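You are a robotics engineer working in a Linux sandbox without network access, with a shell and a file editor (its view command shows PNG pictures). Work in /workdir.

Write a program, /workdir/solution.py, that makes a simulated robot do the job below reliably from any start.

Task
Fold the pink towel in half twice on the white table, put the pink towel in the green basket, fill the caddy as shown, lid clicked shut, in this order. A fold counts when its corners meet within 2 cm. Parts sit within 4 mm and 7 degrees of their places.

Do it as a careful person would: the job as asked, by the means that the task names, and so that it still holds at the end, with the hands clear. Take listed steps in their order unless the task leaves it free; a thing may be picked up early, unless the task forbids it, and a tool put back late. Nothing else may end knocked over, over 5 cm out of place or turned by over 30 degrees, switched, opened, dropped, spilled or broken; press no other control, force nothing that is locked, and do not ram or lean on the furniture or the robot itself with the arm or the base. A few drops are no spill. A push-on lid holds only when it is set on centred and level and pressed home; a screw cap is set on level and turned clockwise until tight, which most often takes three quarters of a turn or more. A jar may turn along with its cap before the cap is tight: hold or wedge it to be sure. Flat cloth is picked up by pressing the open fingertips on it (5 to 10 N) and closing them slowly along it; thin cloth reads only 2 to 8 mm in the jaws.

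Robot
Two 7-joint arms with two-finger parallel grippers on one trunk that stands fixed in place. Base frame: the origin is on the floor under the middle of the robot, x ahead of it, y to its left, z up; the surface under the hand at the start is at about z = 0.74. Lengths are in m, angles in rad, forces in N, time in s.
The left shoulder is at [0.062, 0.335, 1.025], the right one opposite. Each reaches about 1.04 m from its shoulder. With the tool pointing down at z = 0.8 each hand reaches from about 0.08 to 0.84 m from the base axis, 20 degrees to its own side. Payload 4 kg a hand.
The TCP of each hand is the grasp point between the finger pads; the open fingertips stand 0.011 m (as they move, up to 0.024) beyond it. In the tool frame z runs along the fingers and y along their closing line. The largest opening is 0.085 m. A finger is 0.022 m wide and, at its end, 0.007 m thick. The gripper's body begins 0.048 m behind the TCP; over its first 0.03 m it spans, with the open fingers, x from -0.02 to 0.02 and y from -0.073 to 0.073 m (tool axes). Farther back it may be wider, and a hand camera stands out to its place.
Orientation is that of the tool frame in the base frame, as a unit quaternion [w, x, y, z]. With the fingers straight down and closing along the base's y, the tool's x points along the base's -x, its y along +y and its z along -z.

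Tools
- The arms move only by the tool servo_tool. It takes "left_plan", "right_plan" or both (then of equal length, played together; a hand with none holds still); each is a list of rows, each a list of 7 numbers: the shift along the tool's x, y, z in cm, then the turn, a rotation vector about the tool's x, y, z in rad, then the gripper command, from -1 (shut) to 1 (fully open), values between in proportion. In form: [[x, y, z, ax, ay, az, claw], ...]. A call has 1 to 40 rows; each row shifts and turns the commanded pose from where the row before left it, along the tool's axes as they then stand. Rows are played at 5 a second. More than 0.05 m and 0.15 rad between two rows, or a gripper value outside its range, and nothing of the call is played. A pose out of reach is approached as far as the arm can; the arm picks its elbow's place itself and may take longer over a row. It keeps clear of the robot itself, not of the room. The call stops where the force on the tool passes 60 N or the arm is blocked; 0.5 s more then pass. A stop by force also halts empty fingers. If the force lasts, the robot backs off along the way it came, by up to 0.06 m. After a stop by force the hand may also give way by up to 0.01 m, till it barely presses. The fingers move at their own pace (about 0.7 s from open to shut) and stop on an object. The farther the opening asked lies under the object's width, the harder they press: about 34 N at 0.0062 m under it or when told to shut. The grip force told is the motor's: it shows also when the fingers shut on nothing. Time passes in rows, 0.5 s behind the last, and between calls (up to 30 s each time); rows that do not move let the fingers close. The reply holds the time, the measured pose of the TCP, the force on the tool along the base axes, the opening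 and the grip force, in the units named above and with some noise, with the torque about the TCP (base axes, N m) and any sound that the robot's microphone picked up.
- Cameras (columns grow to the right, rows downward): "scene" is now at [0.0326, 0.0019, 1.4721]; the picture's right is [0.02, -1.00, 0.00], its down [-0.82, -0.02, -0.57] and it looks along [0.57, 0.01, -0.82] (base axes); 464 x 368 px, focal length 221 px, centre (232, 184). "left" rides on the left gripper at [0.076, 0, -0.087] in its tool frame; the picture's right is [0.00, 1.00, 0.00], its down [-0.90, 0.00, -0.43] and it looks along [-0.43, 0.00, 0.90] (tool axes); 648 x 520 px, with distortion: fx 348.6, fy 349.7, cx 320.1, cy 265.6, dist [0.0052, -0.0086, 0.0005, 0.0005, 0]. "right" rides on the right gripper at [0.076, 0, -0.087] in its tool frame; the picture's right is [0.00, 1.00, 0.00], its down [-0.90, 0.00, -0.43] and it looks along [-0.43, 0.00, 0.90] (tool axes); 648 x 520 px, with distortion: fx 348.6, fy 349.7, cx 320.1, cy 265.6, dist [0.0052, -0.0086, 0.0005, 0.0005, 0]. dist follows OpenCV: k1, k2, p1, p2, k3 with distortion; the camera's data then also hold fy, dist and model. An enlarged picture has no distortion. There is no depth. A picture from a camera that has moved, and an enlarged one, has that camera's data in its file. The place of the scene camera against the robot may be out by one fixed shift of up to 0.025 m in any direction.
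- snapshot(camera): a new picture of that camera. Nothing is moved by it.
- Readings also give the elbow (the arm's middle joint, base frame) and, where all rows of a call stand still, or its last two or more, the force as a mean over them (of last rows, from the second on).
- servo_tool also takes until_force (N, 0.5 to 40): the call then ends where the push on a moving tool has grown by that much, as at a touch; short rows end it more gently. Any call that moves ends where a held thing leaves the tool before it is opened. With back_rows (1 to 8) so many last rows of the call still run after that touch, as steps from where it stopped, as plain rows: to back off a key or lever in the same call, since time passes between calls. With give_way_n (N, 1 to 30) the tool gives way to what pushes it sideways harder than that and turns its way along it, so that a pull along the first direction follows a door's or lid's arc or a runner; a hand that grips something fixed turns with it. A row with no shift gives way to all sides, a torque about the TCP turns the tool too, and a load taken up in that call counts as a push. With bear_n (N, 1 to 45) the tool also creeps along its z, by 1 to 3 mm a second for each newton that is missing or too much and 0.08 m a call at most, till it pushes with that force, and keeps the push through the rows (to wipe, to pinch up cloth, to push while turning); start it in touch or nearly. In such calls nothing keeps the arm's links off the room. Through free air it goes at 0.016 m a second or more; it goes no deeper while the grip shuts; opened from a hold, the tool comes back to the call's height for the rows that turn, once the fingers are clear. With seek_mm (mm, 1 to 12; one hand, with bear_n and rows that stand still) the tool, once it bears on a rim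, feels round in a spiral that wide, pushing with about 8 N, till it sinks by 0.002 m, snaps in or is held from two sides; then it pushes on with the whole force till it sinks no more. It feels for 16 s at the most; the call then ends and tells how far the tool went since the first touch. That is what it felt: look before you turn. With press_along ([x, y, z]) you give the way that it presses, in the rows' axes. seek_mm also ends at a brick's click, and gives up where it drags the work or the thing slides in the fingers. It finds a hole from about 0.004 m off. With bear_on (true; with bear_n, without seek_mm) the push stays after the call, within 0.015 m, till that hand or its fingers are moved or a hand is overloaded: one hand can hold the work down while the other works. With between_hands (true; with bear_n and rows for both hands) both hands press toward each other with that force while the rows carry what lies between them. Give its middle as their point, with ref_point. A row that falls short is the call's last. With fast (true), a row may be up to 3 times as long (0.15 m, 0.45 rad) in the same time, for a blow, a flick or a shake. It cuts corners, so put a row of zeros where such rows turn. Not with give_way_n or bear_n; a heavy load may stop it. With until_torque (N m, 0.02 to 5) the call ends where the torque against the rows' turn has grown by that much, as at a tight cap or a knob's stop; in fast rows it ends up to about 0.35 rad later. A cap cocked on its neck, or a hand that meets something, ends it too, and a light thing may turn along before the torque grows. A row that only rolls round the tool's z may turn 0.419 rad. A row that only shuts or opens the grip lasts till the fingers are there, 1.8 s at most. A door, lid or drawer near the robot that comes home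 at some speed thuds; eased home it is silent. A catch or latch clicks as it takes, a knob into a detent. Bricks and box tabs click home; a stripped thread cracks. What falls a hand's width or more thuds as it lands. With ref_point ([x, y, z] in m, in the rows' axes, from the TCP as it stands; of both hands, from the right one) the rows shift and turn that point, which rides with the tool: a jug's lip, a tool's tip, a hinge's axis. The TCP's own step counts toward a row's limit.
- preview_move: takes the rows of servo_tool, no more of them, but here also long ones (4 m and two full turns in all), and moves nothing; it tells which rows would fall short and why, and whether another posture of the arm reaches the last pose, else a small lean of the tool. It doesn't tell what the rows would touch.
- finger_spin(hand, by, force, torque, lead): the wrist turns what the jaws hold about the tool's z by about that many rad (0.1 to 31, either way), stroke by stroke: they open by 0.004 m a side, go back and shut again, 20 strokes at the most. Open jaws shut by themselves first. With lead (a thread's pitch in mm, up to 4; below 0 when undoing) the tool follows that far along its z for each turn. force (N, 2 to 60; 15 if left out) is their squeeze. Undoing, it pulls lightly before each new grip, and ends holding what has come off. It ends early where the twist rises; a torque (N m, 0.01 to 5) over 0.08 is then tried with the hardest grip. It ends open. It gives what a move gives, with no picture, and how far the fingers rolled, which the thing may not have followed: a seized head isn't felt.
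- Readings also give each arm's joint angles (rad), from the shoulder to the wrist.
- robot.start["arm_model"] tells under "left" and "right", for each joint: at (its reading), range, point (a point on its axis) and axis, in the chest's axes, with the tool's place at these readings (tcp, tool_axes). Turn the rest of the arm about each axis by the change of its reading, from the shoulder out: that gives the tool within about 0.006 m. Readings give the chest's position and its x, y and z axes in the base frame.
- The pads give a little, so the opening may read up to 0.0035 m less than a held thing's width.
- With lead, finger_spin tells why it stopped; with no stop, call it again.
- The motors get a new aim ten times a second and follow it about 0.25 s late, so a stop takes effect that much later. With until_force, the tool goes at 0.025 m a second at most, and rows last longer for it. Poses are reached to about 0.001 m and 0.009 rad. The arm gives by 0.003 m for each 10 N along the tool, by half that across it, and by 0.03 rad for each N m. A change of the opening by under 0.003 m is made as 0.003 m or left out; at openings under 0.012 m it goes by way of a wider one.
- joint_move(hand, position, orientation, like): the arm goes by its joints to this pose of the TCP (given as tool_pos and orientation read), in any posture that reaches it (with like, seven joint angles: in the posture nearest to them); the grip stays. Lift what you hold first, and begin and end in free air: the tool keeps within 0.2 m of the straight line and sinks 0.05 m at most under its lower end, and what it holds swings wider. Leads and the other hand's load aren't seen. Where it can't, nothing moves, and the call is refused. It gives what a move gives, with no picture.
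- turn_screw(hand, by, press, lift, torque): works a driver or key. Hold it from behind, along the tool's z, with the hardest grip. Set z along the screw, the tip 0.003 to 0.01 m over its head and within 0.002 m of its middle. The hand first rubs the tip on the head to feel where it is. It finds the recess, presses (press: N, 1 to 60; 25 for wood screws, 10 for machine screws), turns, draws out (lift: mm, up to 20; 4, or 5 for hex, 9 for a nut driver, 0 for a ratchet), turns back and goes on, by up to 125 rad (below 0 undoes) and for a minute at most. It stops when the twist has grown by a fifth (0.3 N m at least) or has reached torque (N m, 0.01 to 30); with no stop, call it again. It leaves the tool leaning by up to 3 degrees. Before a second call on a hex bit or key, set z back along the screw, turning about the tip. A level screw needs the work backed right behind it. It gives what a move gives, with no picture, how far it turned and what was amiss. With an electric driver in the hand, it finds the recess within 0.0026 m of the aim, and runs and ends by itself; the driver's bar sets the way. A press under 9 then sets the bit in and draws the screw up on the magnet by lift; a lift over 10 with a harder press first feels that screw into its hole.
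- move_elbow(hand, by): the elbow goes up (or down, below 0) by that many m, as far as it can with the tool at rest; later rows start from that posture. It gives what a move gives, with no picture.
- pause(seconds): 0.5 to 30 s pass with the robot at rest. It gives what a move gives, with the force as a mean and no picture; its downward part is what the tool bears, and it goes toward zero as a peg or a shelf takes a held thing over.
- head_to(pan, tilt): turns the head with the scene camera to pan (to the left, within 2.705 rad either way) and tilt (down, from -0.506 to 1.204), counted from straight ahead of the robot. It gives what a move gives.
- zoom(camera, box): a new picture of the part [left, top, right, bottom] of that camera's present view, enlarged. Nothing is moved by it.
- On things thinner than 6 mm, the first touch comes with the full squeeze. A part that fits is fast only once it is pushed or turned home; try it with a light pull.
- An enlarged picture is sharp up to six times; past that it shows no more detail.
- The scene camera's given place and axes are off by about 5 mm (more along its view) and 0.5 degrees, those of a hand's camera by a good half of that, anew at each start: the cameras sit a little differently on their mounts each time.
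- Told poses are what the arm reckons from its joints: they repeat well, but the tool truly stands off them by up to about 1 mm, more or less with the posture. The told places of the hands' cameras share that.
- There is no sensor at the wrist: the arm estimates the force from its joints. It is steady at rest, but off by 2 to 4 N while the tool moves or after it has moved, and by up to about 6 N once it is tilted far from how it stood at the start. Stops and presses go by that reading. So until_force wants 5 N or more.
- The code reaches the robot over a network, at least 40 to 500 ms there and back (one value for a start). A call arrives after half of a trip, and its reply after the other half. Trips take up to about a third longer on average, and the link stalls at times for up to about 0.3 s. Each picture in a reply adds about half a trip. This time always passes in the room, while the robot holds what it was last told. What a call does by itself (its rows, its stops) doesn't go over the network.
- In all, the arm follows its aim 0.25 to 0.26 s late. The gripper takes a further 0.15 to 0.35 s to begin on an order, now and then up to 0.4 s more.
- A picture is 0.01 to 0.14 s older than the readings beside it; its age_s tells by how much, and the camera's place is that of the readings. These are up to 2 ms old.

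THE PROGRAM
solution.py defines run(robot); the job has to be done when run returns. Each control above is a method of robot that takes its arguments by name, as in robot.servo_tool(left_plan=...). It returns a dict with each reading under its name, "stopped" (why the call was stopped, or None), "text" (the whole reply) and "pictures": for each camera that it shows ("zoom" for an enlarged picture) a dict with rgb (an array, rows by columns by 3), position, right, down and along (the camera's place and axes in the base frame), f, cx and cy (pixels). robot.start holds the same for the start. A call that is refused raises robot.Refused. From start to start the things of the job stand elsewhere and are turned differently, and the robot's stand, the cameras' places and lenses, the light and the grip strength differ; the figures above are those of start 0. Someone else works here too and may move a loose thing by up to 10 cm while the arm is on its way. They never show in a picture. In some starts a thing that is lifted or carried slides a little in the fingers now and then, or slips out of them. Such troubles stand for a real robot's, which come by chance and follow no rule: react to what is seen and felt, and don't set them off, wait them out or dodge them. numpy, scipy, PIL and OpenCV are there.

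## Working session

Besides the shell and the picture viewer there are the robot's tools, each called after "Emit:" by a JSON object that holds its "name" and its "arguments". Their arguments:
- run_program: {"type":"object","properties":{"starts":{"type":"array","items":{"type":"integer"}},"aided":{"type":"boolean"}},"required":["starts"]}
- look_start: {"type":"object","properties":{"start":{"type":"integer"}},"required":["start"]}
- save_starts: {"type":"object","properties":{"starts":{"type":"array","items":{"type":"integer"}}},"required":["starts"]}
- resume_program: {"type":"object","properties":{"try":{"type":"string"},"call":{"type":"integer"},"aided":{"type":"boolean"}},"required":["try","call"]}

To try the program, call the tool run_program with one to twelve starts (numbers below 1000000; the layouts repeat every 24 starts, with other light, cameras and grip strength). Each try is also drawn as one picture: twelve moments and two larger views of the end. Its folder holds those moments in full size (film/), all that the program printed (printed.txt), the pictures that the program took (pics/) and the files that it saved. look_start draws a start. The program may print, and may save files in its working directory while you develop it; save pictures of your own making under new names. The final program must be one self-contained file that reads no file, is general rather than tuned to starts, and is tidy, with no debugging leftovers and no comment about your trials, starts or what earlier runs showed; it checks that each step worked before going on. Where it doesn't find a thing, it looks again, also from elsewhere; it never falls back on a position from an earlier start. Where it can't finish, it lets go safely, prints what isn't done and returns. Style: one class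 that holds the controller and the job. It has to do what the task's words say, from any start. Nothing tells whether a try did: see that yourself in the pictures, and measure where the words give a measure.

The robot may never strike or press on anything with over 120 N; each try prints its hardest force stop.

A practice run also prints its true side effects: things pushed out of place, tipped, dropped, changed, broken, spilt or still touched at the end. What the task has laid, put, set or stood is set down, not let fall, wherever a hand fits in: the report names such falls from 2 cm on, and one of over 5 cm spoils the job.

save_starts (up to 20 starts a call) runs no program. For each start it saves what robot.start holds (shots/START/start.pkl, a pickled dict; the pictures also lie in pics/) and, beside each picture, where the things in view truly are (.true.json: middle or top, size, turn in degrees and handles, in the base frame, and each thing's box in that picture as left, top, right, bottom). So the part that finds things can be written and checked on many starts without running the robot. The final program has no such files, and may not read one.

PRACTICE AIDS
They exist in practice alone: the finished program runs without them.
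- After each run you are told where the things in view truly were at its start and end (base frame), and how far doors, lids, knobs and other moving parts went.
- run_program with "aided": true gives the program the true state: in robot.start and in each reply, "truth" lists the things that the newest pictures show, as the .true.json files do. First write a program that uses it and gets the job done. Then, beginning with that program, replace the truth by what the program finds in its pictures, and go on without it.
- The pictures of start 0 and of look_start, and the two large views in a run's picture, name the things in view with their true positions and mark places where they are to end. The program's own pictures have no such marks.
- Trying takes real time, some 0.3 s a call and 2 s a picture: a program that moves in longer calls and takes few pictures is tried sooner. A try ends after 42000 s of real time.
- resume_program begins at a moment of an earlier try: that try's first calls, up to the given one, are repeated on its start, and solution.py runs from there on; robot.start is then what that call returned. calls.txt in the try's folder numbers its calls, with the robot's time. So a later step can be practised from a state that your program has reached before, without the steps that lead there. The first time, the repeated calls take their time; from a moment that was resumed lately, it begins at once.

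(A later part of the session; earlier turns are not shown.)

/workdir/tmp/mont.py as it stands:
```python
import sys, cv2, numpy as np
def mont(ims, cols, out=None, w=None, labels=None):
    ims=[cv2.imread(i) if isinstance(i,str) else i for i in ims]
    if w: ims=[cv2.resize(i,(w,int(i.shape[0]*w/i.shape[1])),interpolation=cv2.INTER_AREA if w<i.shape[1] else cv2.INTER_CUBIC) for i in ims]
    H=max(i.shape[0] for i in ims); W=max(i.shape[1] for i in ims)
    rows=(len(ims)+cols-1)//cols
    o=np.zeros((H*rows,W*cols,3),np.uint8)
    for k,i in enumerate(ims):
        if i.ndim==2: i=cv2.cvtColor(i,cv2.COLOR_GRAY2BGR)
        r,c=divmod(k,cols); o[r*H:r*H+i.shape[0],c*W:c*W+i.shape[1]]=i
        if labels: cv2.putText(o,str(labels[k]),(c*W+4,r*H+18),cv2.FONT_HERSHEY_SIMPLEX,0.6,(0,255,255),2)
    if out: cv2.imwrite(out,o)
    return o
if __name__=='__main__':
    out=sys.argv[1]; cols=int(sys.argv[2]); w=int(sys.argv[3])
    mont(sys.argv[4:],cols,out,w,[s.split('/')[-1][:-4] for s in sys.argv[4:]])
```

```bash
cd /workdir; ls runs/066_start21/my | tail -40; cat src/b2_things.py | sed -n 1,60p
```

```text
107_rectangle.pkl
107_rectangle.png
125_rectangle.pkl
125_rectangle.png
127_rectangle.pkl
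127_rectangle.png
142_rectangle.pkl
142_rectangle.png
145_lift_towel.pkl
145_lift_towel.png
148_seen_anew.pkl
148_seen_anew.png
156_trail.pkl
156_trail.png
159_trail.pkl
159_trail.png
165_lift_towel.pkl
165_lift_towel.png
168_seen_anew.pkl
168_seen_anew.png
176_trail.pkl
176_trail.png
179_seen_anew.pkl
179_seen_anew.png
186_upper_corner.pkl
186_upper_corner.png
193_seen_anew.pkl
193_seen_anew.png
199_near_corners.pkl
199_near_corners.png
211_rectangle.pkl
211_rectangle.png
213_rectangle.pkl
213_rectangle.png
231_rectangle.pkl
231_rectangle.png
233_rectangle.pkl
233_rectangle.png
248_rectangle.pkl
248_rectangle.png
def loft(rings):
    """Points round a convex body, from rings of (height, half length, half width, corner radius)."""
    angles = np.radians([quarter + step for quarter in (0, 90, 180, 270) for step in (0, 15, 30, 45, 60, 75, 90)])
    signs = np.repeat([[1, 1], [-1, 1], [-1, -1], [1, -1]], 7, axis=0)
    return np.vstack([np.column_stack([signs * [x - r, y - r] + r * np.column_stack([np.cos(angles), np.sin(angles)]),
                                       np.full(len(angles), z)]) for z, x, y, r in rings])


def rounded_box(x, y, height, r):
    edge = [(0, r), (0.3 * r, 0.3 * r), (r, 0)]
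    return loft([(z, x - inset, y - inset, r - inset) for rise, inset in edge for z in (rise, height - rise)])


def skin(thing):
    """Points close together all round a thing."""
    return np.vstack([np.linspace(piece, np.roll(piece, -1, 0), 12).reshape(-1, 3) for piece in thing.pieces])


def caddy_edges():
    """The edges of the caddy's top: points, the way from the top over the edge, and whether a hole lies there."""
    found = []
    for middle, half, hole in (((0, 0), CADDY[:2] / 2, 0), (PARTS["dish"].place, (0.0435, 0.0292), 0),
                               (PARTS["comb"].place, (0.0152, 0.0042), 1)):
        for side in (np.array([1, 0]), np.array([0, 1]), np.array([-1, 0]), np.array([0, -1])):
            length = abs(across(side) @ half) - 0.002
            for s in np.linspace(-length, length, int(length / (0.0015 if hole else 0.003)) + 1):
                found.append([*(middle + side * half + s * across(side)), CADDY[2], *(-side if hole else side), hole])
    for key, radius in (("mug", 0.0266), ("tube", 0.0162), ("brush", 0.0081)):
        for angle in np.linspace(0, 2 * math.pi, 14 + int(700 * radius), endpoint=False):
            found.append([*(PARTS[key].place + radius * way(angle)), CADDY[2], *-way(angle), 1])
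    found = np.array(found)
    return found[:, :3], np.column_stack([found[:, 3:5], np.zeros(len(found))]), found[:, 5] > 0


# Colours: the range of hue (degrees) and of saturation.
COLOURS = {"blue": (205, 226, 0.50, 2), "light blue": (172, 217, 0.17, 0.52), "yellow": (38, 66, 0.24, 2),
           "red": (-8, 10, 0.38, 2), "green": (95, 175, 0.22, 2), "brown": (7, 30, 0.22, 0.66),
           "orange": (14, 46, 0.36, 2), "pink": (-42, -7, 0.2, 0.7), "mint": (92, 178, 0.125, 2)}

# The parts in the leaflet's order, each in its own frame with the origin under its foot. pieces: convex bodies;
# core: points inside its coloured portion; cover: the share of its outline that has its colour; turns: the turns that
# leave it the same (0: all); place: where it goes in the caddy's frame; rim and seat: the heights over the table at
# which its foot goes in and comes to rest; grip: the height of the fingertips over its foot, and its width there;
# facing: the camera's heading against it; nestle: the side of its hole against which it is stood, if it can't stand.
PARTS = {
    "dish": SimpleNamespace(
        name="soap dish", colour="blue", cover=1.0, turns=2, place=np.array([-0.0717, 0.0]),
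        rim=0.036, seat=0.030, grip=0.0085, width=0.056, facing=0.0, nestle=0,
        pieces=[np.vstack([rounded_box(0.0422, 0.0277, 0.0135, 0.003), loft([(0.0195, 0.0394, 0.0249, 0.001)])])],
        core=[(x, y, 0.012) for x in (-0.036, -0.012, 0.012, 0.036) for y in (-0.022, 0, 0.022)]),
    "soap": SimpleNamespace(
        name="soap", colour="yellow", cover=1.0, turns=2, place=np.array([-0.0717, 0.0]),
        rim=0.0495, seat=0.034, grip=0.0165, width=0.04, facing=0.0, nestle=0,
        pieces=[rounded_box(0.034, 0.02, 0.027, 0.006)],
        core=[(x, y, 0.018) for x in (-0.029, 0, 0.029) for y in (-0.016, 0, 0.016)]),
    "lid": SimpleNamespace(
        name="lid", colour="light blue", cover=1.0, turns=2, place=np.array([-0.0717, 0.0]),
        rim=0.0495, seat=0.044, grip=0.005, width=0.056, facing=0.0, nestle=0,
        pieces=[rounded_box(0.0425, 0.028, 0.023, 0.0035)],
        core=[(x, y, 0.018) for x in (-0.037, -0.012, 0.012, 0.037) for y in (-0.023, 0, 0.023)]),
```

```bash
cd /workdir && sed -n 85,127p src/b2_things.py; cat src/b4_cloth.py; python3 tmp/mont.py tmp/a.png 3 520 runs/066_start21/my/{107,127,142,213,233,248}_rectangle.png
```

```text
}
THINGS = {**PARTS, "caddy": SimpleNamespace(name="caddy", turns=2, grip=0.008, width=0.078, facing=0.0,
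                                            pieces=[rounded_box(0.124, 0.039, 0.036, 0.001)])}
TABLE_Z = 0.74
TRAY_Z = 0.744
TRAY = np.array([0.24, 0.30])
DISH_ON_TRAY = np.array([-0.054, -0.095])
RIM_Z = 0.78
CLOTH_Z = 0.744
TOWEL = np.array([0.34, 0.255])
CADDY = np.array([0.248, 0.078, 0.036])
CADDY_EDGES = caddy_edges()

# Ways to take a corner of the towel: how far from its tip, with what opening and how leant the fingers come down,
# how deep and how hard, the height under which they have to get, how far they then ease off, the height at which its
# outline lies, and the range of the gap between the shut fingers.
ACROSS = {"depth": 0.738, "force": 14, "ceiling": 0.77, "ease": 0.0, "level": CLOTH_Z, "gaps": (0.0013, 0.03),
          "leans": {"left": 0.15, "right": 0.15}}
GRABS = {name: SimpleNamespace(**{**ACROSS, **values}) for name, values in {
    "first": {"bite": 0.02, "width": 0.045, "depth": 0.7405, "leans": {"left": 0.0}},
    "top": {"bite": 0.04, "width": 0.036, "depth": 0.744, "force": 6, "ceiling": 0.82, "ease": 0.002,
            "gaps": (0.0013, 0.0062), "leans": {"left": 0.0}},
    "single": {"bite": 0.016, "width": 0.058},
    "one layer": {"bite": 0.0, "width": 0.045, "gaps": (0.002, 0.03), "leans": {"left": 0.0, "right": 0.0}},
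    "two layers": {"bite": 0.0, "width": 0.06, "gaps": (0.008, 0.03), "leans": {"left": 0.0}},
    "stack": {"bite": 0.055, "width": 0.078, "ceiling": 0.79, "gaps": (0.013, 0.04), "leans": {"left": 0.0}}}.items()}
LANE_MARGINS = (0.042, 0.022)
HELD_GAP = 0.0013
HANGING_LENGTH = 0.405

# The folds. meeting: the corners of the half that ends on top, and those that come under them; hands: how far to the
# side each one pinches, and where its camera faces; lead and skew: how far the pinch is shifted and turned, since the
# lower layers fall behind round the bend in which they are laid down; hanging: how far the halves hang down; drag,
# lean and end: the heading in which they are laid, how the hands lean and where they stop; size and level: the result.
FOLDS = (
    SimpleNamespace(meeting=((2, 3), (0, 1)), hands={"left": (-0.085, -math.pi / 2), "right": (0.085, math.pi / 2)},
                    grab="one layer", lead=-0.002, skew=-0.009, hanging=0.155, drag=math.pi, lean=0.4, end=(0.07, 0.0),
                    size=np.array([0.168, 0.258]), level=0.748),
    SimpleNamespace(meeting=((2,), (3,)), hands={"left": (-0.05, -math.pi / 2)},
                    grab="two layers", lead=0.009, skew=0.0, hanging=0.105, drag=math.pi / 2, lean=0.5, end=(0.125, 0.05),
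                    size=np.array([0.17, 0.125]), level=0.755))


def patches(picture, colour, middle, half, z, cell=0.001):
    """The outlines of a colour's patches on a level, largest first, each with whether its points are true edges."""
    grid = lattice(middle, half, cell)
    mask = cv2.GaussianBlur(laid_out(picture, tint(picture, colour), grid, z), (0, 0), 0.001 / cell) > 0.5
    seen = cv2.erode(np.uint8(laid_out(picture, picture["open"], grid, z) > 0.99), np.ones((5, 5)), borderValue=0)
    disc = cv2.getStructuringElement(cv2.MORPH_ELLIPSE, (int(0.004 / cell) | 1,) * 2)
    mask = cv2.morphologyEx(cv2.morphologyEx(np.uint8(mask), cv2.MORPH_CLOSE, disc), cv2.MORPH_OPEN, disc)
    rings = sorted(cv2.findContours(mask, cv2.RETR_EXTERNAL, cv2.CHAIN_APPROX_NONE)[0], key=cv2.contourArea, reverse=True)
    return [(grid[ring[:, 0, 1], ring[:, 0, 0]], seen[ring[:, 0, 1], ring[:, 0, 0]] > 0)
            for ring in rings if cv2.contourArea(ring) * cell ** 2 > 0.001]


def area(outline):
    return cv2.contourArea(np.float32(outline))


def bounding_box(outline):
    """The middle of the smallest rectangle round an outline, its size along about x and about y, and its yaw."""
    corners = cv2.boxPoints(cv2.minAreaRect(np.float32(outline * 1000))) / 1000
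    yaw = wrap(heading(corners[1] - corners[0]), math.pi / 2)
    return corners.mean(0).astype(float), np.ptp(corners @ turn([0, 0, yaw])[:2, :2], axis=0), yaw


def corners_of(outline, seen, arm=0.036):
    """An outline's outer corners: the tip, the way inward, the angle, and how far its sides are from straight."""
    run = np.concatenate([[0], np.cumsum(np.linalg.norm(np.diff(outline[::3], axis=0), axis=1))])
    along = np.arange(0, run[-1], 0.002)
    points = np.column_stack([np.interp(along, run, values) for values in outline[::3].T])
    seen = np.interp(along, run, seen[::3]) > 0.99
    count = int(arm / 0.002)
    before, after = np.roll(points, count, 0) - points, np.roll(points, -count, 0) - points
    sense = np.sign(cv2.contourArea(np.float32(points), True))
    angles = np.arctan2(sense * (after[:, 0] * before[:, 1] - after[:, 1] * before[:, 0]),
                        np.sum(before * after, 1)) % (2 * math.pi)
    found = []
    for i in np.flatnonzero((angles <= ndimage.minimum_filter1d(angles, count | 1, mode="wrap")) & (angles < 2.4)):
        if not seen[(i + np.arange(-count * 2 // 3, count * 2 // 3)) % len(points)].all():
            continue
        sides = [points[(i + k * np.arange(3, count + 1)) % len(points)] for k in (-1, 1)]
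        middles = [side.mean(0) for side in sides]
        ways = [np.linalg.svd(side - middle)[2][0] for side, middle in zip(sides, middles)]
        ways = [line * np.sign(line @ (middle - points[i])) for line, middle in zip(ways, middles)]
        tip = middles[0] + ways[0] * np.linalg.lstsq(np.column_stack([ways[0], -ways[1]]), middles[1] - middles[0],
                                                     rcond=None)[0][0]
        blunt = np.linalg.norm(tip - points[i])
        found.append(SimpleNamespace(
            tip=points[i] + unit(tip - points[i]) * min(blunt, 0.004), inward=unit(ways[0] + ways[1]),
            angle=math.acos(np.clip(ways[0] @ ways[1], -1, 1)),
            flaw=max(np.std((side - middle) @ across(line)) for side, middle, line in zip(sides, middles, ways))
            + 0.2 * max(blunt - 0.004, 0)))
    return found


def towel_in(picture, middle, half, z=CLOTH_Z):
    """The towel's outline near a place and its corners."""
    found = patches(picture, "pink", middle, half, z)
    found = [patch for patch in found if area(patch[0]) > 0.2 * area(found[0][0])]
    return (found[0][0] if found else None), [corner for patch in found for corner in corners_of(*patch)]


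def crease(picture, start, end):
    """How plainly a line shows on the cloth between two places, as the edge of an upper layer does."""
    side = across(unit(end - start))
    strip = np.linspace(start, end, 30)[:, None] + np.arange(-0.02, 0.02, 0.001)[:, None] * side
    light = laid_out(picture, np.log(picture["smooth"].mean(2) + 20), strip, CLOTH_Z + 0.005)
    cloth = ndimage.minimum_filter1d(laid_out(picture, tint(picture, "pink"), strip, CLOTH_Z + 0.005), 7) > 0.5
    return np.median(np.max(cloth * ndimage.gaussian_filter(light, (1, 1.2), order=(0, 2)), 1))


def border(picture, start, end, reach, z):
    """The towel's straight edge near the line from start to end, with the cloth on its right: two points, or None."""
    along = unit(end - start)
    points = []
    for outline, seen in patches(picture, "pink", (start + end) / 2, math.dist(start, end) / 2 + reach + 0.02, z):
        tangents = (np.roll(outline, 4, 0) - np.roll(outline, -4, 0)) * np.sign(cv2.contourArea(np.float32(outline), True))
        share, aside = (outline - start) @ along / math.dist(start, end), (outline - start) @ across(along)
        keep = seen & (np.abs(share - 0.5) < 0.5) & (np.abs(aside) < reach)
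        points += list(np.column_stack([share, aside])[keep & (tangents @ along > 0.85 * np.linalg.norm(tangents, axis=1))])
    if len(points) < 20:
        return None
    share, aside = np.transpose(points)
    fit = optimize.least_squares(lambda ends: np.append(np.interp(share, [0, 1], ends) - aside, 0.05 * np.diff(ends)),
                                 [np.median(aside)] * 2, loss="cauchy", f_scale=0.002)
    return np.array([start, end]) + np.outer(fit.x, across(along))


def meeting_point(first, second):
    """Where two lines, each given by two points, cross."""
    along = np.linalg.solve(np.column_stack([first[1] - first[0], second[0] - second[1]]), second[0] - first[0])[0]
    return first[0] + along * (first[1] - first[0])


def quadrangle(picture, near, z):
    """Where the towel's four edges meet, counter-clockwise from the near left, and how well the cloth fills that."""
    outline = towel_in(picture, near, 0.3, z)[0]
    if outline is None:
        raise RuntimeError("the towel is not to be seen")
    middle, size, yaw = bounding_box(outline)
    corners = middle + (size / 2 * [[-1, 1], [-1, -1], [1, -1], [1, 1]]) @ turn([0, 0, yaw])[:2, :2].T
    for reach in (0.035, 0.012):
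        edges = [border(picture, *np.array([[0.94, 0.06], [0.06, 0.94]]) @ corners[[k, k - 1]], reach, z) for k in range(4)]
        if any(edge is None for edge in edges):
            raise RuntimeError("the towel's edges are not straight")
        corners = np.array([meeting_point(edges[k], edges[k - 3]) for k in range(4)])
    grid = lattice(middle, size.max(), 0.002)
    inside = np.all([(grid - edge[0]) @ across(edge[1] - edge[0]) < 0 for edge in edges], axis=0)
    seen = laid_out(picture, picture["open"], grid, z) > 0.99
    cloth = laid_out(picture, tint(picture, "pink"), grid, z) > 0.5
    return corners, np.sum(seen & cloth & inside) / np.sum(seen & (cloth | inside))


def corner_at(corners, number):
    return SimpleNamespace(tip=corners[number], inward=unit(sum(unit(corners[number - k] - corners[number]) for k in (1, 3))))
```

View /workdir/tmp/a.png

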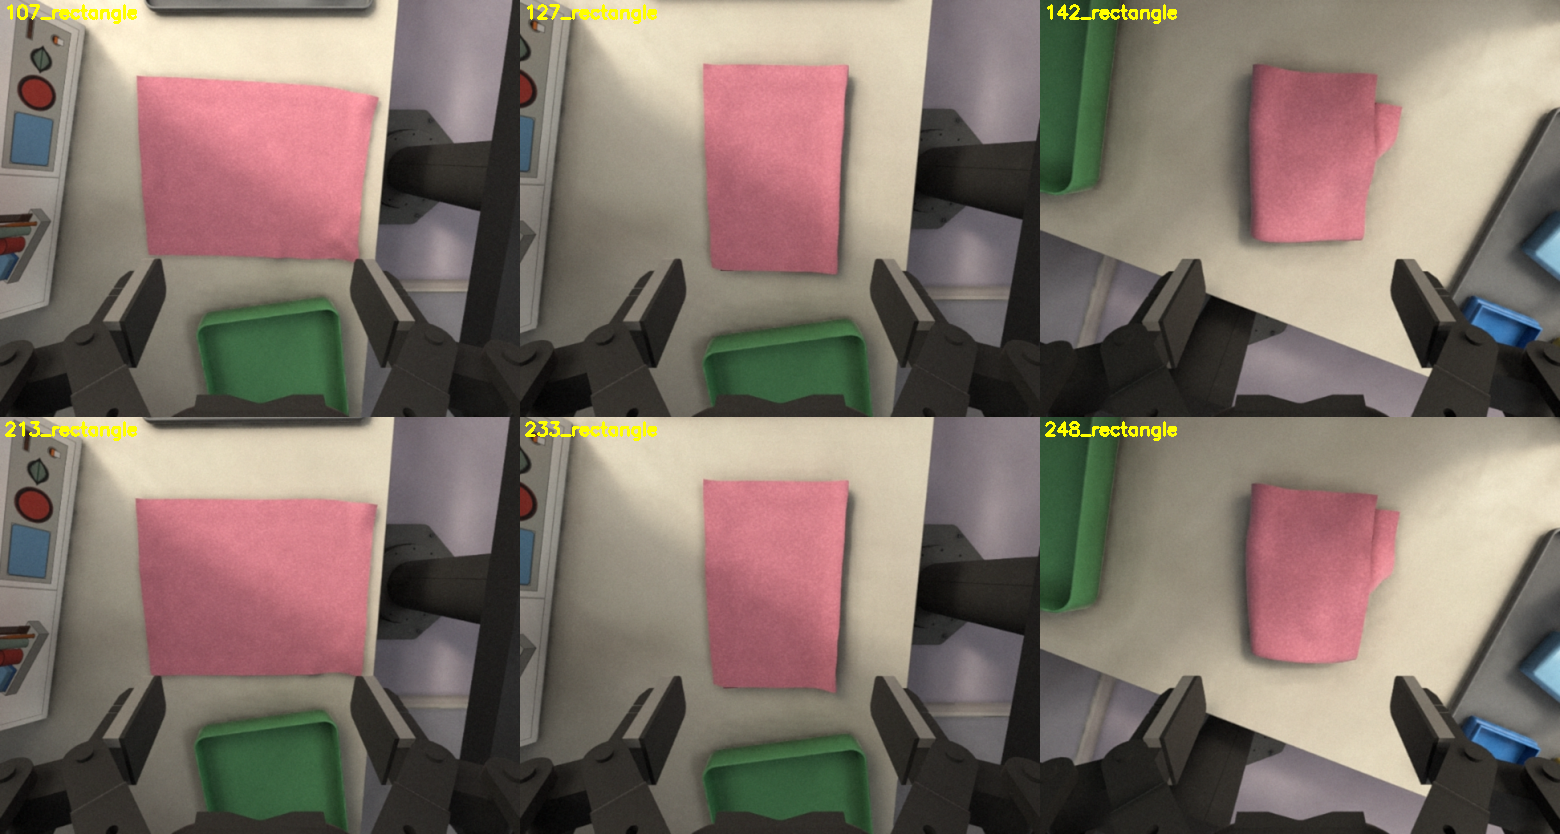

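```bash
cd /workdir && ls runs/066_start{0,3,5,12}/my | grep -E 'rect.*png|:' | tr '\n' ' '; python3 tmp/mont.py tmp/a.png 4 400 runs/066_start0/my/{115,161,263}_rectangle.png runs/066_start12/my/{244,291}_rectangle.png runs/066_start3/my/144_rectangle.png runs/066_start5/my/084_rectangle.png runs/066_start3/my/194_rectangle.png
```

```text
runs/066_start0/my: 115_rectangle.png 161_rectangle.png 263_rectangle.png runs/066_start12/my: 105_rectangle.png 107_rectangle.png 125_rectangle.png 127_rectangle.png 143_rectangle.png 244_rectangle.png 291_rectangle.png runs/066_start3/my: 144_rectangle.png 192_rectangle.png 194_rectangle.png 212_rectangle.png 214_rectangle.png 239_rectangle.png 312_rectangle.png 314_rectangle.png 332_rectangle.png 334_rectangle.png 351_rectangle.png runs/066_start5/my: 084_rectangle.png 129_rectangle.png 131_rectangle.png 150_rectangle.png 152_rectangle.png 169_rectangle.png 
```

View /workdir/tmp/a.png

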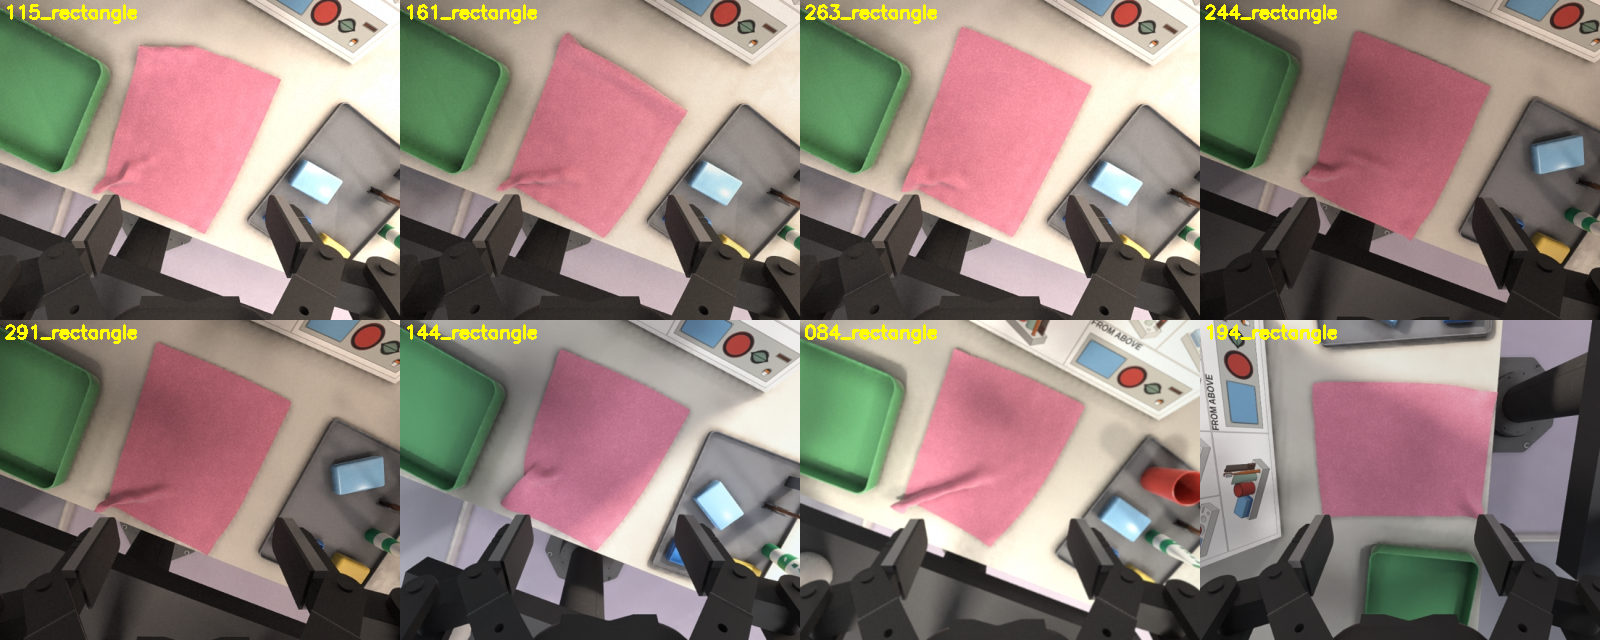

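```bash
cd /workdir && cat dev/dbg.py; cat src/c_motion.py
```

```text
import os, time, pickle, sys, traceback
LAYOUTS=np.array([[0.473, 0.22, 0.521, -0.319], [0.479, 0.34, 0.529, -0.356], [0.424, 0.423, 0.453, -0.273], [0.515, 0.506, 0.549, -0.132], [0.473, 0.264, 0.532, -0.273], [0.392, 0.378, 0.427, -0.282], [0.507, 0.388, 0.559, -0.274], [0.416, 0.31, 0.47, -0.32], [0.522, 0.251, 0.573, -0.357], [0.505, 0.333, 0.561, -0.355], [0.456, 0.418, 0.503, -0.248], [0.463, 0.36, 0.52, -0.316], [0.409, 0.326, 0.462, -0.325], [0.516, 0.428, 0.586, -0.244], [0.489, 0.419, 0.509, -0.261], [0.416, 0.336, 0.494, -0.355], [0.527, 0.295, 0.544, -0.336], [0.41, 0.602, 0.479, -0.041], [0.526, 0.603, 0.554, 0.016], [0.451, 0.39, 0.517, -0.307], [0.462, 0.342, 0.523, -0.31], [0.527, 0.315, 0.56, -0.353], [0.53, 0.296, 0.573, -0.362], [0.386, 0.478, 0.422, -0.144]])

NAMES={'dish':'blue soap dish','soap':'yellow soap','lid':'soap dish lid','mug':'red tooth mug','tube':'toothpaste tube','comb':'wooden comb','brush':'orange toothbrush','caddy':'wash caddy'}
HT={'dish':.0195,'soap':.027,'lid':.023,'mug':.088,'tube':.124,'comb':.15,'brush':.178,'caddy':.036}
def fmt(v):
    if isinstance(v,SimpleNamespace): return '<'+' '.join(k+'='+fmt(x) for k,x in vars(v).items() if k in('tip','angle','flaw','inward','space','neighbour'))+'>'
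    if isinstance(v,dict): return '{'+' '.join('%s:%s'%(k,fmt(x)) for k,x in list(v.items())[:4])+'}' if 'rgb' not in v else 'pic'
    if isinstance(v,(list,tuple)): return '('+' '.join(fmt(x) for x in v[:5])+')'
    if isinstance(v,np.ndarray): return '['+' '.join('%.4g'%round(x,4) for x in v.ravel())+']' if v.size<=6 else 'A'
    if isinstance(v,float): return '%.4g'%v
    return 'f' if callable(v) else str(v)
class Dev(Job):
    def __init__(s,robot):
        s.t0=time.time(); s.calls=0; s.logf=open('log.txt','w'); s.depth=0; s.known={}; s.state=dict(robot.start)
        if 'scene' not in robot.start.get('pictures',{}): robot.start['pictures']=robot.snapshot(camera='scene')['pictures']; s.calls=1
        super().__init__(robot); s.note(robot.start)
        for h in HANDS:
            if s.state[h+'_opening']<0.083: s.opening[h]=0. if s.state[h+'_gripper_force']>3 else s.state[h+'_opening']
        try:
            v=[*s.known['green basket']['centre'][:2],*s.known['grey toiletries tray']['centre'][:2]]; s.layout=int(np.argmin(np.linalg.norm(LAYOUTS-v,axis=1)))
        except KeyError: s.layout=-1
    def note(s,r):
        for t in r.get('truth') or []:
            if 'centre' in t: s.known[t['name']]={**t,'call':s.calls}
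    def log(s,*a):
        print('[%d %.0fs r%.0f]'%(s.calls,s.state['time'],time.time()-s.t0),' '*s.depth,*[fmt(x) for x in a],file=s.logf,flush=True)
    def T(s,key):
        t=s.known.get(NAMES.get(key,key)); return t if t and t['call']>=s.calls-1 else None
    def err(s,key,pose):
        t=s.T(key)
        if t is None or pose is None: return 'n/a'
        c=placed(pose,[0,-0.0025*(key=='brush'),HT[key]/2])
        return 'err%s yaw%.0f tilt%.1f/%d'%(fmt(((c-t['centre'])*1000).round(1)),math.degrees(wrap(heading(pose[1][:,0])-math.radians(t['yaw']),math.pi)),math.degrees(math.acos(min(pose[1][2,2],1))),t['tilt'])
    def call(s,name,**k):
        s.calls+=1; r=super().call(name,**k); s.note(r)
        if name in ('snapshot','zoom'):
            f=sys._getframe(1)
            while f.f_code.co_name in('picture','look','overview','wrapped','<listcomp>','<dictcomp>','see_towel'): f=f.f_back
            p=r['pictures']['zoom' if name=='zoom' else k['camera']]; os.makedirs('my',exist_ok=True); n='my/%03d_%s'%(s.calls,f.f_code.co_name)
            cv2.imwrite(n+'.png',p['rgb'][:,:,::-1]); pickle.dump(({a:v for a,v in p.items() if a!='rgb'},r.get('truth'),{h:s.pose(h) for h in HANDS},k['camera']),open(n+'.pkl','wb'))
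            t=s.T('pink towel')
            if t and not s.filled and s.caddy is None and t['call']==s.calls: s.log('TOWEL',' '.join(fmt(np.array(c)) for c in t['own_corners']),'open',t.get('lies_open'),'top',t.get('top_z'),'SPREAD',max(math.dist(a[:2],b[:2]) for a in t['own_corners'] for b in t['own_corners']))
        else:
            with open('moves.pkl','ab') as f: pickle.dump((s.calls,name,k,None,{a:b for a,b in r.items() if a not in ('pictures','truth')}),f)
        extra=[l for l in r['text'].split('\n') if not l.startswith(('left_','right_','chest','head','time','taken','left joints allow','right joints allow','stops so far','hardest press')) and 'cx and cy' not in l]
        if extra: s.log('>',name,' | '.join(e[:110] for e in extra))
        return r
    def snap(s,tag=None):
        if s.lane is not None: s.overview(s.lane.middle,0.3)
def traced(name,after=None):
    f=getattr(Job,name)
    def wrapped(s,*a,**k):
        if not after: s.log(name,*[x for x in a if not isinstance(x,tuple)])
        s.depth+=1
        try: r=f(s,*a,**k)
        except Exception as e: s.depth-=1; s.log('!!',name,repr(e)); raise
        s.depth-=1
        if after: s.log(name,*after(s,r,*a,**k))
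        return r
    setattr(Dev,name,wrapped)
for n in 'survey clear_lane set_aside move_caddy pick insert press_lid fill lift_towel opposite_corner lift_by hang_anew spread_out hang_and_lay put_in_basket slide_basket hands_free let_go'.split(): traced(n)
traced('find_basket',lambda s,r,*a:(s.basket,s.T('green basket') and s.T('green basket')['centre']))
traced('mark_lane',lambda s,r:(s.lane.left,s.lane.right,s.lane.front,s.lane.middle))
traced('find_parts',lambda s,r,*a:('missing',r,'; '.join(k+' '+s.err(k,p) for k,p in s.loose.items())))
traced('seen',lambda s,r,key,*a:(key,s.err(key,r)))
traced('best_grip',lambda s,r,key:(key,r))
traced('close_in',lambda s,r,key,a:(key,a,'->',r,s.tips('right')))
traced('still_there',lambda s,r,key,p,b:(key,r,s.err(key,p)))
traced('measure_caddy',lambda s,r:(s.err('caddy',s.caddy),s.mount['right']*1000))
traced('in_hand',lambda s,r,key,h:(key,'held',r[0][0],'same' if r[0] is h else '','gap',s.gap('right'),s.err(key,composed(s.pose('right'),r[0])),'| caddy',s.err('caddy',s.caddy),'| foot',composed(s.pose('right'),r[0])[0][2]-TABLE_Z))
traced('check_seat',lambda s,r,key,b:(key,s.err(key,seated(PARTS[key],s.caddy))))
traced('take_corners',lambda s,r,c,*a,**k:('gaps',[s.gap(h) for h in c],'bite',[s.bite[h] for h in c],'shift',s.scene_shift))
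traced('seen_anew',lambda s,r,h,c,z:(h,c.tip,'->',r))
traced('gather',lambda s,r,hands,w:([s.gap(h) for h in hands],[s.tips(h) for h in hands]))
traced('carry',lambda s,r,w,*a:([s.gap(h) for h in w[0]],[s.tips(h) for h in w[0]]))
traced('near_corners',lambda s,r,*a:(r,))
traced('trail',lambda s,r,l:(l,'true',np.sort(np.linalg.norm(np.array(s.known['pink towel']['own_corners'])-s.tips('left'),axis=1)).round(3)))
traced('upper_corner',lambda s,r:(r,))
traced('rectangle',lambda s,r,*a:(list(r),'sides',np.linalg.norm(r-np.roll(r,1,0),axis=1)))
traced('check_corners',lambda s,r,*a:(r,))
def guarded(s,f):
    try: f()
    except Exception as e: s.log('END',traceback.format_exc()); print('END',repr(e))
def columns(points):
    """Points, thinned out, with those that lie under them."""
    points = np.unique(np.round(points / 0.002), axis=0) * 0.002
    points = points[np.append(np.diff(points[:, :2], axis=0).any(1), True)]
    return np.vstack([points - drop * UP for drop in np.arange(0, points[:, 2].max() - TABLE_Z, 0.015)])


def room(place, axes, opening, points):
    """How far the gripper in a pose, with its camera and wrist, is from points."""
    x, y, z = ((points - place) @ axes).T
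    inner, tip = opening / 2, fingertip(opening)
    tiers = [(-0.0115, 0.0115, inner + 0.0145, tip), (-0.014, 0.014, inner + 0.03, tip - 0.04),
             (-0.02, 0.02, inner + 0.04, -0.048), (-0.04, 0.1, 0.04, -0.07), (-0.07, 0.09, 0.05, -0.12)]
    return min(np.maximum.reduce([back - x, x - front, np.abs(y) - side, z - end]).min()
               for back, front, side, end in tiers)


class Job:
    """The controller of both arms and the job that they do. A step that didn't work raises RuntimeError."""

    def __init__(self, robot):
        self.robot = robot
        self.state = dict(robot.start)
        self.opening = {hand: FULL_OPENING for hand in HANDS}
        self.shoulder = {hand: np.array([0.06, 0.33 * SIDE[hand], self.state["chest position"][2]]) for hand in HANDS}
        self.mount = {hand: np.zeros(6) for hand in HANDS}
        self.scene = self.view = prepared(robot.start["pictures"]["scene"])
        self.scene_shift, self.scene_errors = np.zeros(2), []
        self.basket = self.tray = self.caddy = self.lane = self.caddy_spot = self.stack = None
        self.loose, self.filled, self.heard = {}, [], ""
        self.facing = {hand: 0.0 for hand in HANDS}
        self.bite = {hand: 0.0 for hand in HANDS}

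    # ------------------------------------------------------------------ motion

    def call(self, name, **arguments):
        reply = getattr(self.robot, name)(**arguments)
        self.state.update(reply)
        self.heard += str(reply.get("heard", ""))
        return reply

    def pose(self, hand):
        w, x, y, z = self.state[hand + "_orientation"]
        return np.array(self.state[hand + "_tool_pos"]), Rotation.from_quat([x, y, z, w]).as_matrix()

    def gap(self, hand):
        return self.state[hand + "_opening"]

    def tips(self, hand):
        return placed(self.pose(hand), [0, 0, fingertip(self.gap(hand))])

    def posture(self, hand, place, axes):
        """The joint angles that come nearest to a pose with the elbow up, and how far it is out of reach."""
        wrist = place - WRIST_TO_TCP * axes[:, 2] - self.shoulder[hand]
        span, outward = np.linalg.norm(wrist), unit(wrist[:2])
        bend = math.acos(np.clip((span ** 2 - UPPER_ARM ** 2 - FOREARM ** 2) / (2 * UPPER_ARM * FOREARM), -1, 1))
        lift = math.acos(wrist[2] / span) - math.atan2(FOREARM * math.sin(bend), UPPER_ARM + FOREARM * math.cos(bend))
        forearm = at(outward * math.sin(lift + bend), math.cos(lift + bend))
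        yaw, lean = yaw_and_lean(axes)
        angles = [-SIDE[hand] * heading(wrist), lift, 0.0, bend, 0.0, math.pi - lift - bend - lean @ outward,
                  -SIDE[hand] * wrap(yaw - heading(wrist))]
        return angles, max(span - WRIST_SPAN[1], WRIST_SPAN[0] - span,
                           0.2 * (math.acos(forearm @ axes[:, 2]) - WRIST_BEND))

    def roll(self, hand, place, axes):
        """How far the last joint is from the middle of its range in a pose."""
        return -SIDE[hand] * self.posture(hand, place, axes)[0][6]

    def reaching(self, hand, tips, yaw, lean=(0.0, 0.0), opening=0.0, along=None):
        """A waypoint with the fingertips at a place, leant no more than the arm needs to get there."""
        along = unit((tips - self.shoulder[hand])[:2]) if along is None else along
        options = []
        for extra in sorted(np.arange(-0.8, 0.81, 0.025), key=abs):
            axes = tool_axes(yaw, lean + extra * along)
            place = tips - fingertip(opening) * axes[:, 2]
            options.append((self.posture(hand, place, axes)[1], (place, axes, opening)))
            if options[-1][0] <= 0:
                break
        return min(options, key=lambda option: option[0])[1]

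    def leg(self, hand, start, goal, roll):
        """Poses between two poses, as a function of 0..1, turning the way that the wrist allows."""
        (yaw0, lean0), (yaw1, lean1) = yaw_and_lean(start[1]), yaw_and_lean(goal[1])
        swing = wrap(yaw1 - yaw0)
        end_roll = roll + swing + wrap(self.roll(hand, *goal) - self.roll(hand, *start) - swing)
        if abs(end_roll) > math.pi and abs(swing) > 0.5:
            swing -= math.copysign(2 * math.pi, end_roll)
            end_roll = wrap(end_roll)

        def between(s):
            return (start[0] + s * (goal[0] - start[0]), tool_axes(yaw0 + s * swing, lean0 + s * (lean1 - lean0)))

        return between, math.hypot(swing, np.linalg.norm(lean1 - lean0)), end_roll

    def rows(self, paths, step):
        """Each hand's servo rows through its waypoints, the waypoint that each row is bound for, and the last places."""
        plans, bound = {hand: [] for hand in paths}, []
        now = {hand: (*self.pose(hand), self.opening[hand]) for hand in paths}
        roll = {hand: -SIDE[hand] * self.state[hand + "_joint angles"][6] for hand in paths}
        for number, waypoints in enumerate(zip(*paths.values())):
            legs, count = {}, 1
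            for hand, waypoint in zip(paths, waypoints):
                goal = [old if new is None else new for old, new in zip(now[hand], waypoint)]
                between, angle, roll[hand] = self.leg(hand, now[hand][:2], goal[:2], roll[hand])
                count = max(count, math.ceil(np.linalg.norm(goal[0] - now[hand][0]) / step), math.ceil(angle / 0.14))
                legs[hand] = between, now[hand][2], goal[2]
                now[hand] = goal
            bound += [number] * count
            for hand, (between, first, last) in legs.items():
                for i in range(count):
                    (place, axes), (next_place, next_axes) = between(i / count), between((i + 1) / count)
                    plans[hand].append([*(100 * axes.T @ (next_place - place)), *turn_vector(axes.T @ next_axes),
                                        claw(first + (last - first) * (i + 1) / count)])
        return plans, bound, {hand: goal[0] for hand, goal in now.items()}

    def follow(self, paths, step=0.04, rest=0, resumes=6, **options):
        """Leads the hands through their waypoints (place, axes, opening; None keeps a value); tells of a stop.

        A stop for a thing that left the tool doesn't count while the fingers still have something between them.
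        """
        plans, bound, ends = self.rows(paths, step)
        for plan in plans.values():
            plan += [[0.0] * 6 + plan[-1][6:]] * rest
        for first in range(0, len(bound) + rest, 40):
            part = {hand: np.array(plan[first:first + 40]).tolist() for hand, plan in plans.items()}
            reply = self.call("servo_tool", **{hand + "_plan": plan for hand, plan in part.items()}, **options)
            row = re.search(r"row (\d+)", reply["stopped"] or "")
            row = max(int(row[1]) - 1, 0) if row else -1
            for hand, plan in part.items():
                self.opening[hand] = (plan[min(row, len(plan) - 1)][6] + 1) / 2 * FULL_OPENING
            if reply["stopped"] or "out of reach" in reply["text"]:
                break
        if resumes and "left the tool" in (reply["stopped"] or "") and min(map(self.gap, paths)) > HELD_GAP:
            number = bound[min(first + max(row, 0), len(bound) - 1)]
            return self.follow({hand: path[number:] for hand, path in paths.items()}, step, rest, resumes - 1, **options)
        short = any(np.linalg.norm(self.pose(hand)[0] - ends[hand]) > 0.025 for hand in paths)
        if "left" in paths:
            self.tuck_elbow("left")
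        return reply["stopped"] or ("a hand fell short" if short else None)

    def tuck_elbow(self, hand):
        """Brings an elbow that has wandered outward back up."""
        wrist = placed(self.pose(hand), [0, 0, -WRIST_TO_TCP]) - self.shoulder[hand]
        elbow = np.array(self.state[hand + "_elbow"]) - self.shoulder[hand]
        if SIDE[hand] * elbow[:2] @ across(unit(wrist[:2])) > 0.04 and SIDE[hand] * elbow[1] > 0.01:
            self.call("move_elbow", hand=hand, by=0.05)

    def move(self, hand, place=None, axes=None, opening=None, **options):
        return self.follow({hand: [(place, axes, opening)]}, **options)

    def shift(self, hand, by, **options):
        return self.move(hand, self.pose(hand)[0] + by, **options)

    def rise(self, *hands):
        """Takes the hands straight up to the height at which they travel."""
        if any(self.tips(hand)[2] < TRAVEL_Z - 0.02 for hand in hands):
            self.follow({hand: [self.reaching(hand, at(self.tips(hand), max(self.tips(hand)[2], TRAVEL_Z)),
                                              *yaw_and_lean(self.pose(hand)[1]), self.opening[hand])]
                         for hand in hands}, step=0.048)

    def swing(self, hand, place, axes, opening=None):
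        """Takes an empty hand up and by its joints over a pose, which also puts its elbow up."""
        self.rise(hand)
        tips = place + fingertip(self.opening[hand]) * axes[:, 2]
        place, axes, _ = self.reaching(hand, at(tips, max(tips[2], TRAVEL_Z)), *yaw_and_lean(axes), self.opening[hand])
        x, y, z, w = Rotation.from_matrix(axes).as_quat()
        try:
            self.call("joint_move", hand=hand, position=place.tolist(), orientation=[float(v) for v in (w, x, y, z)],
                      like=[float(v) for v in self.posture(hand, place, axes)[0]])
        except self.robot.Refused:
            self.move(hand, place, axes)
        if opening is not None and abs(opening - self.opening[hand]) > 0.001:
            self.move(hand, opening=opening)

    def park(self, *hands):
        """Takes empty hands out of the scene camera's view of the table's middle."""
        self.rise(*hands)
        for hand in hands:
            aside = -0.33 if hand == "right" else 0.3 if self.basket is None else np.clip(self.basket[0][1], 0.25, 0.5)
            if np.linalg.norm(self.pose(hand)[0] - [0.38, aside, 1.08]) > 0.02:
                self.swing(hand, np.array([0.38, aside, 1.08]), tool_axes(0))
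```

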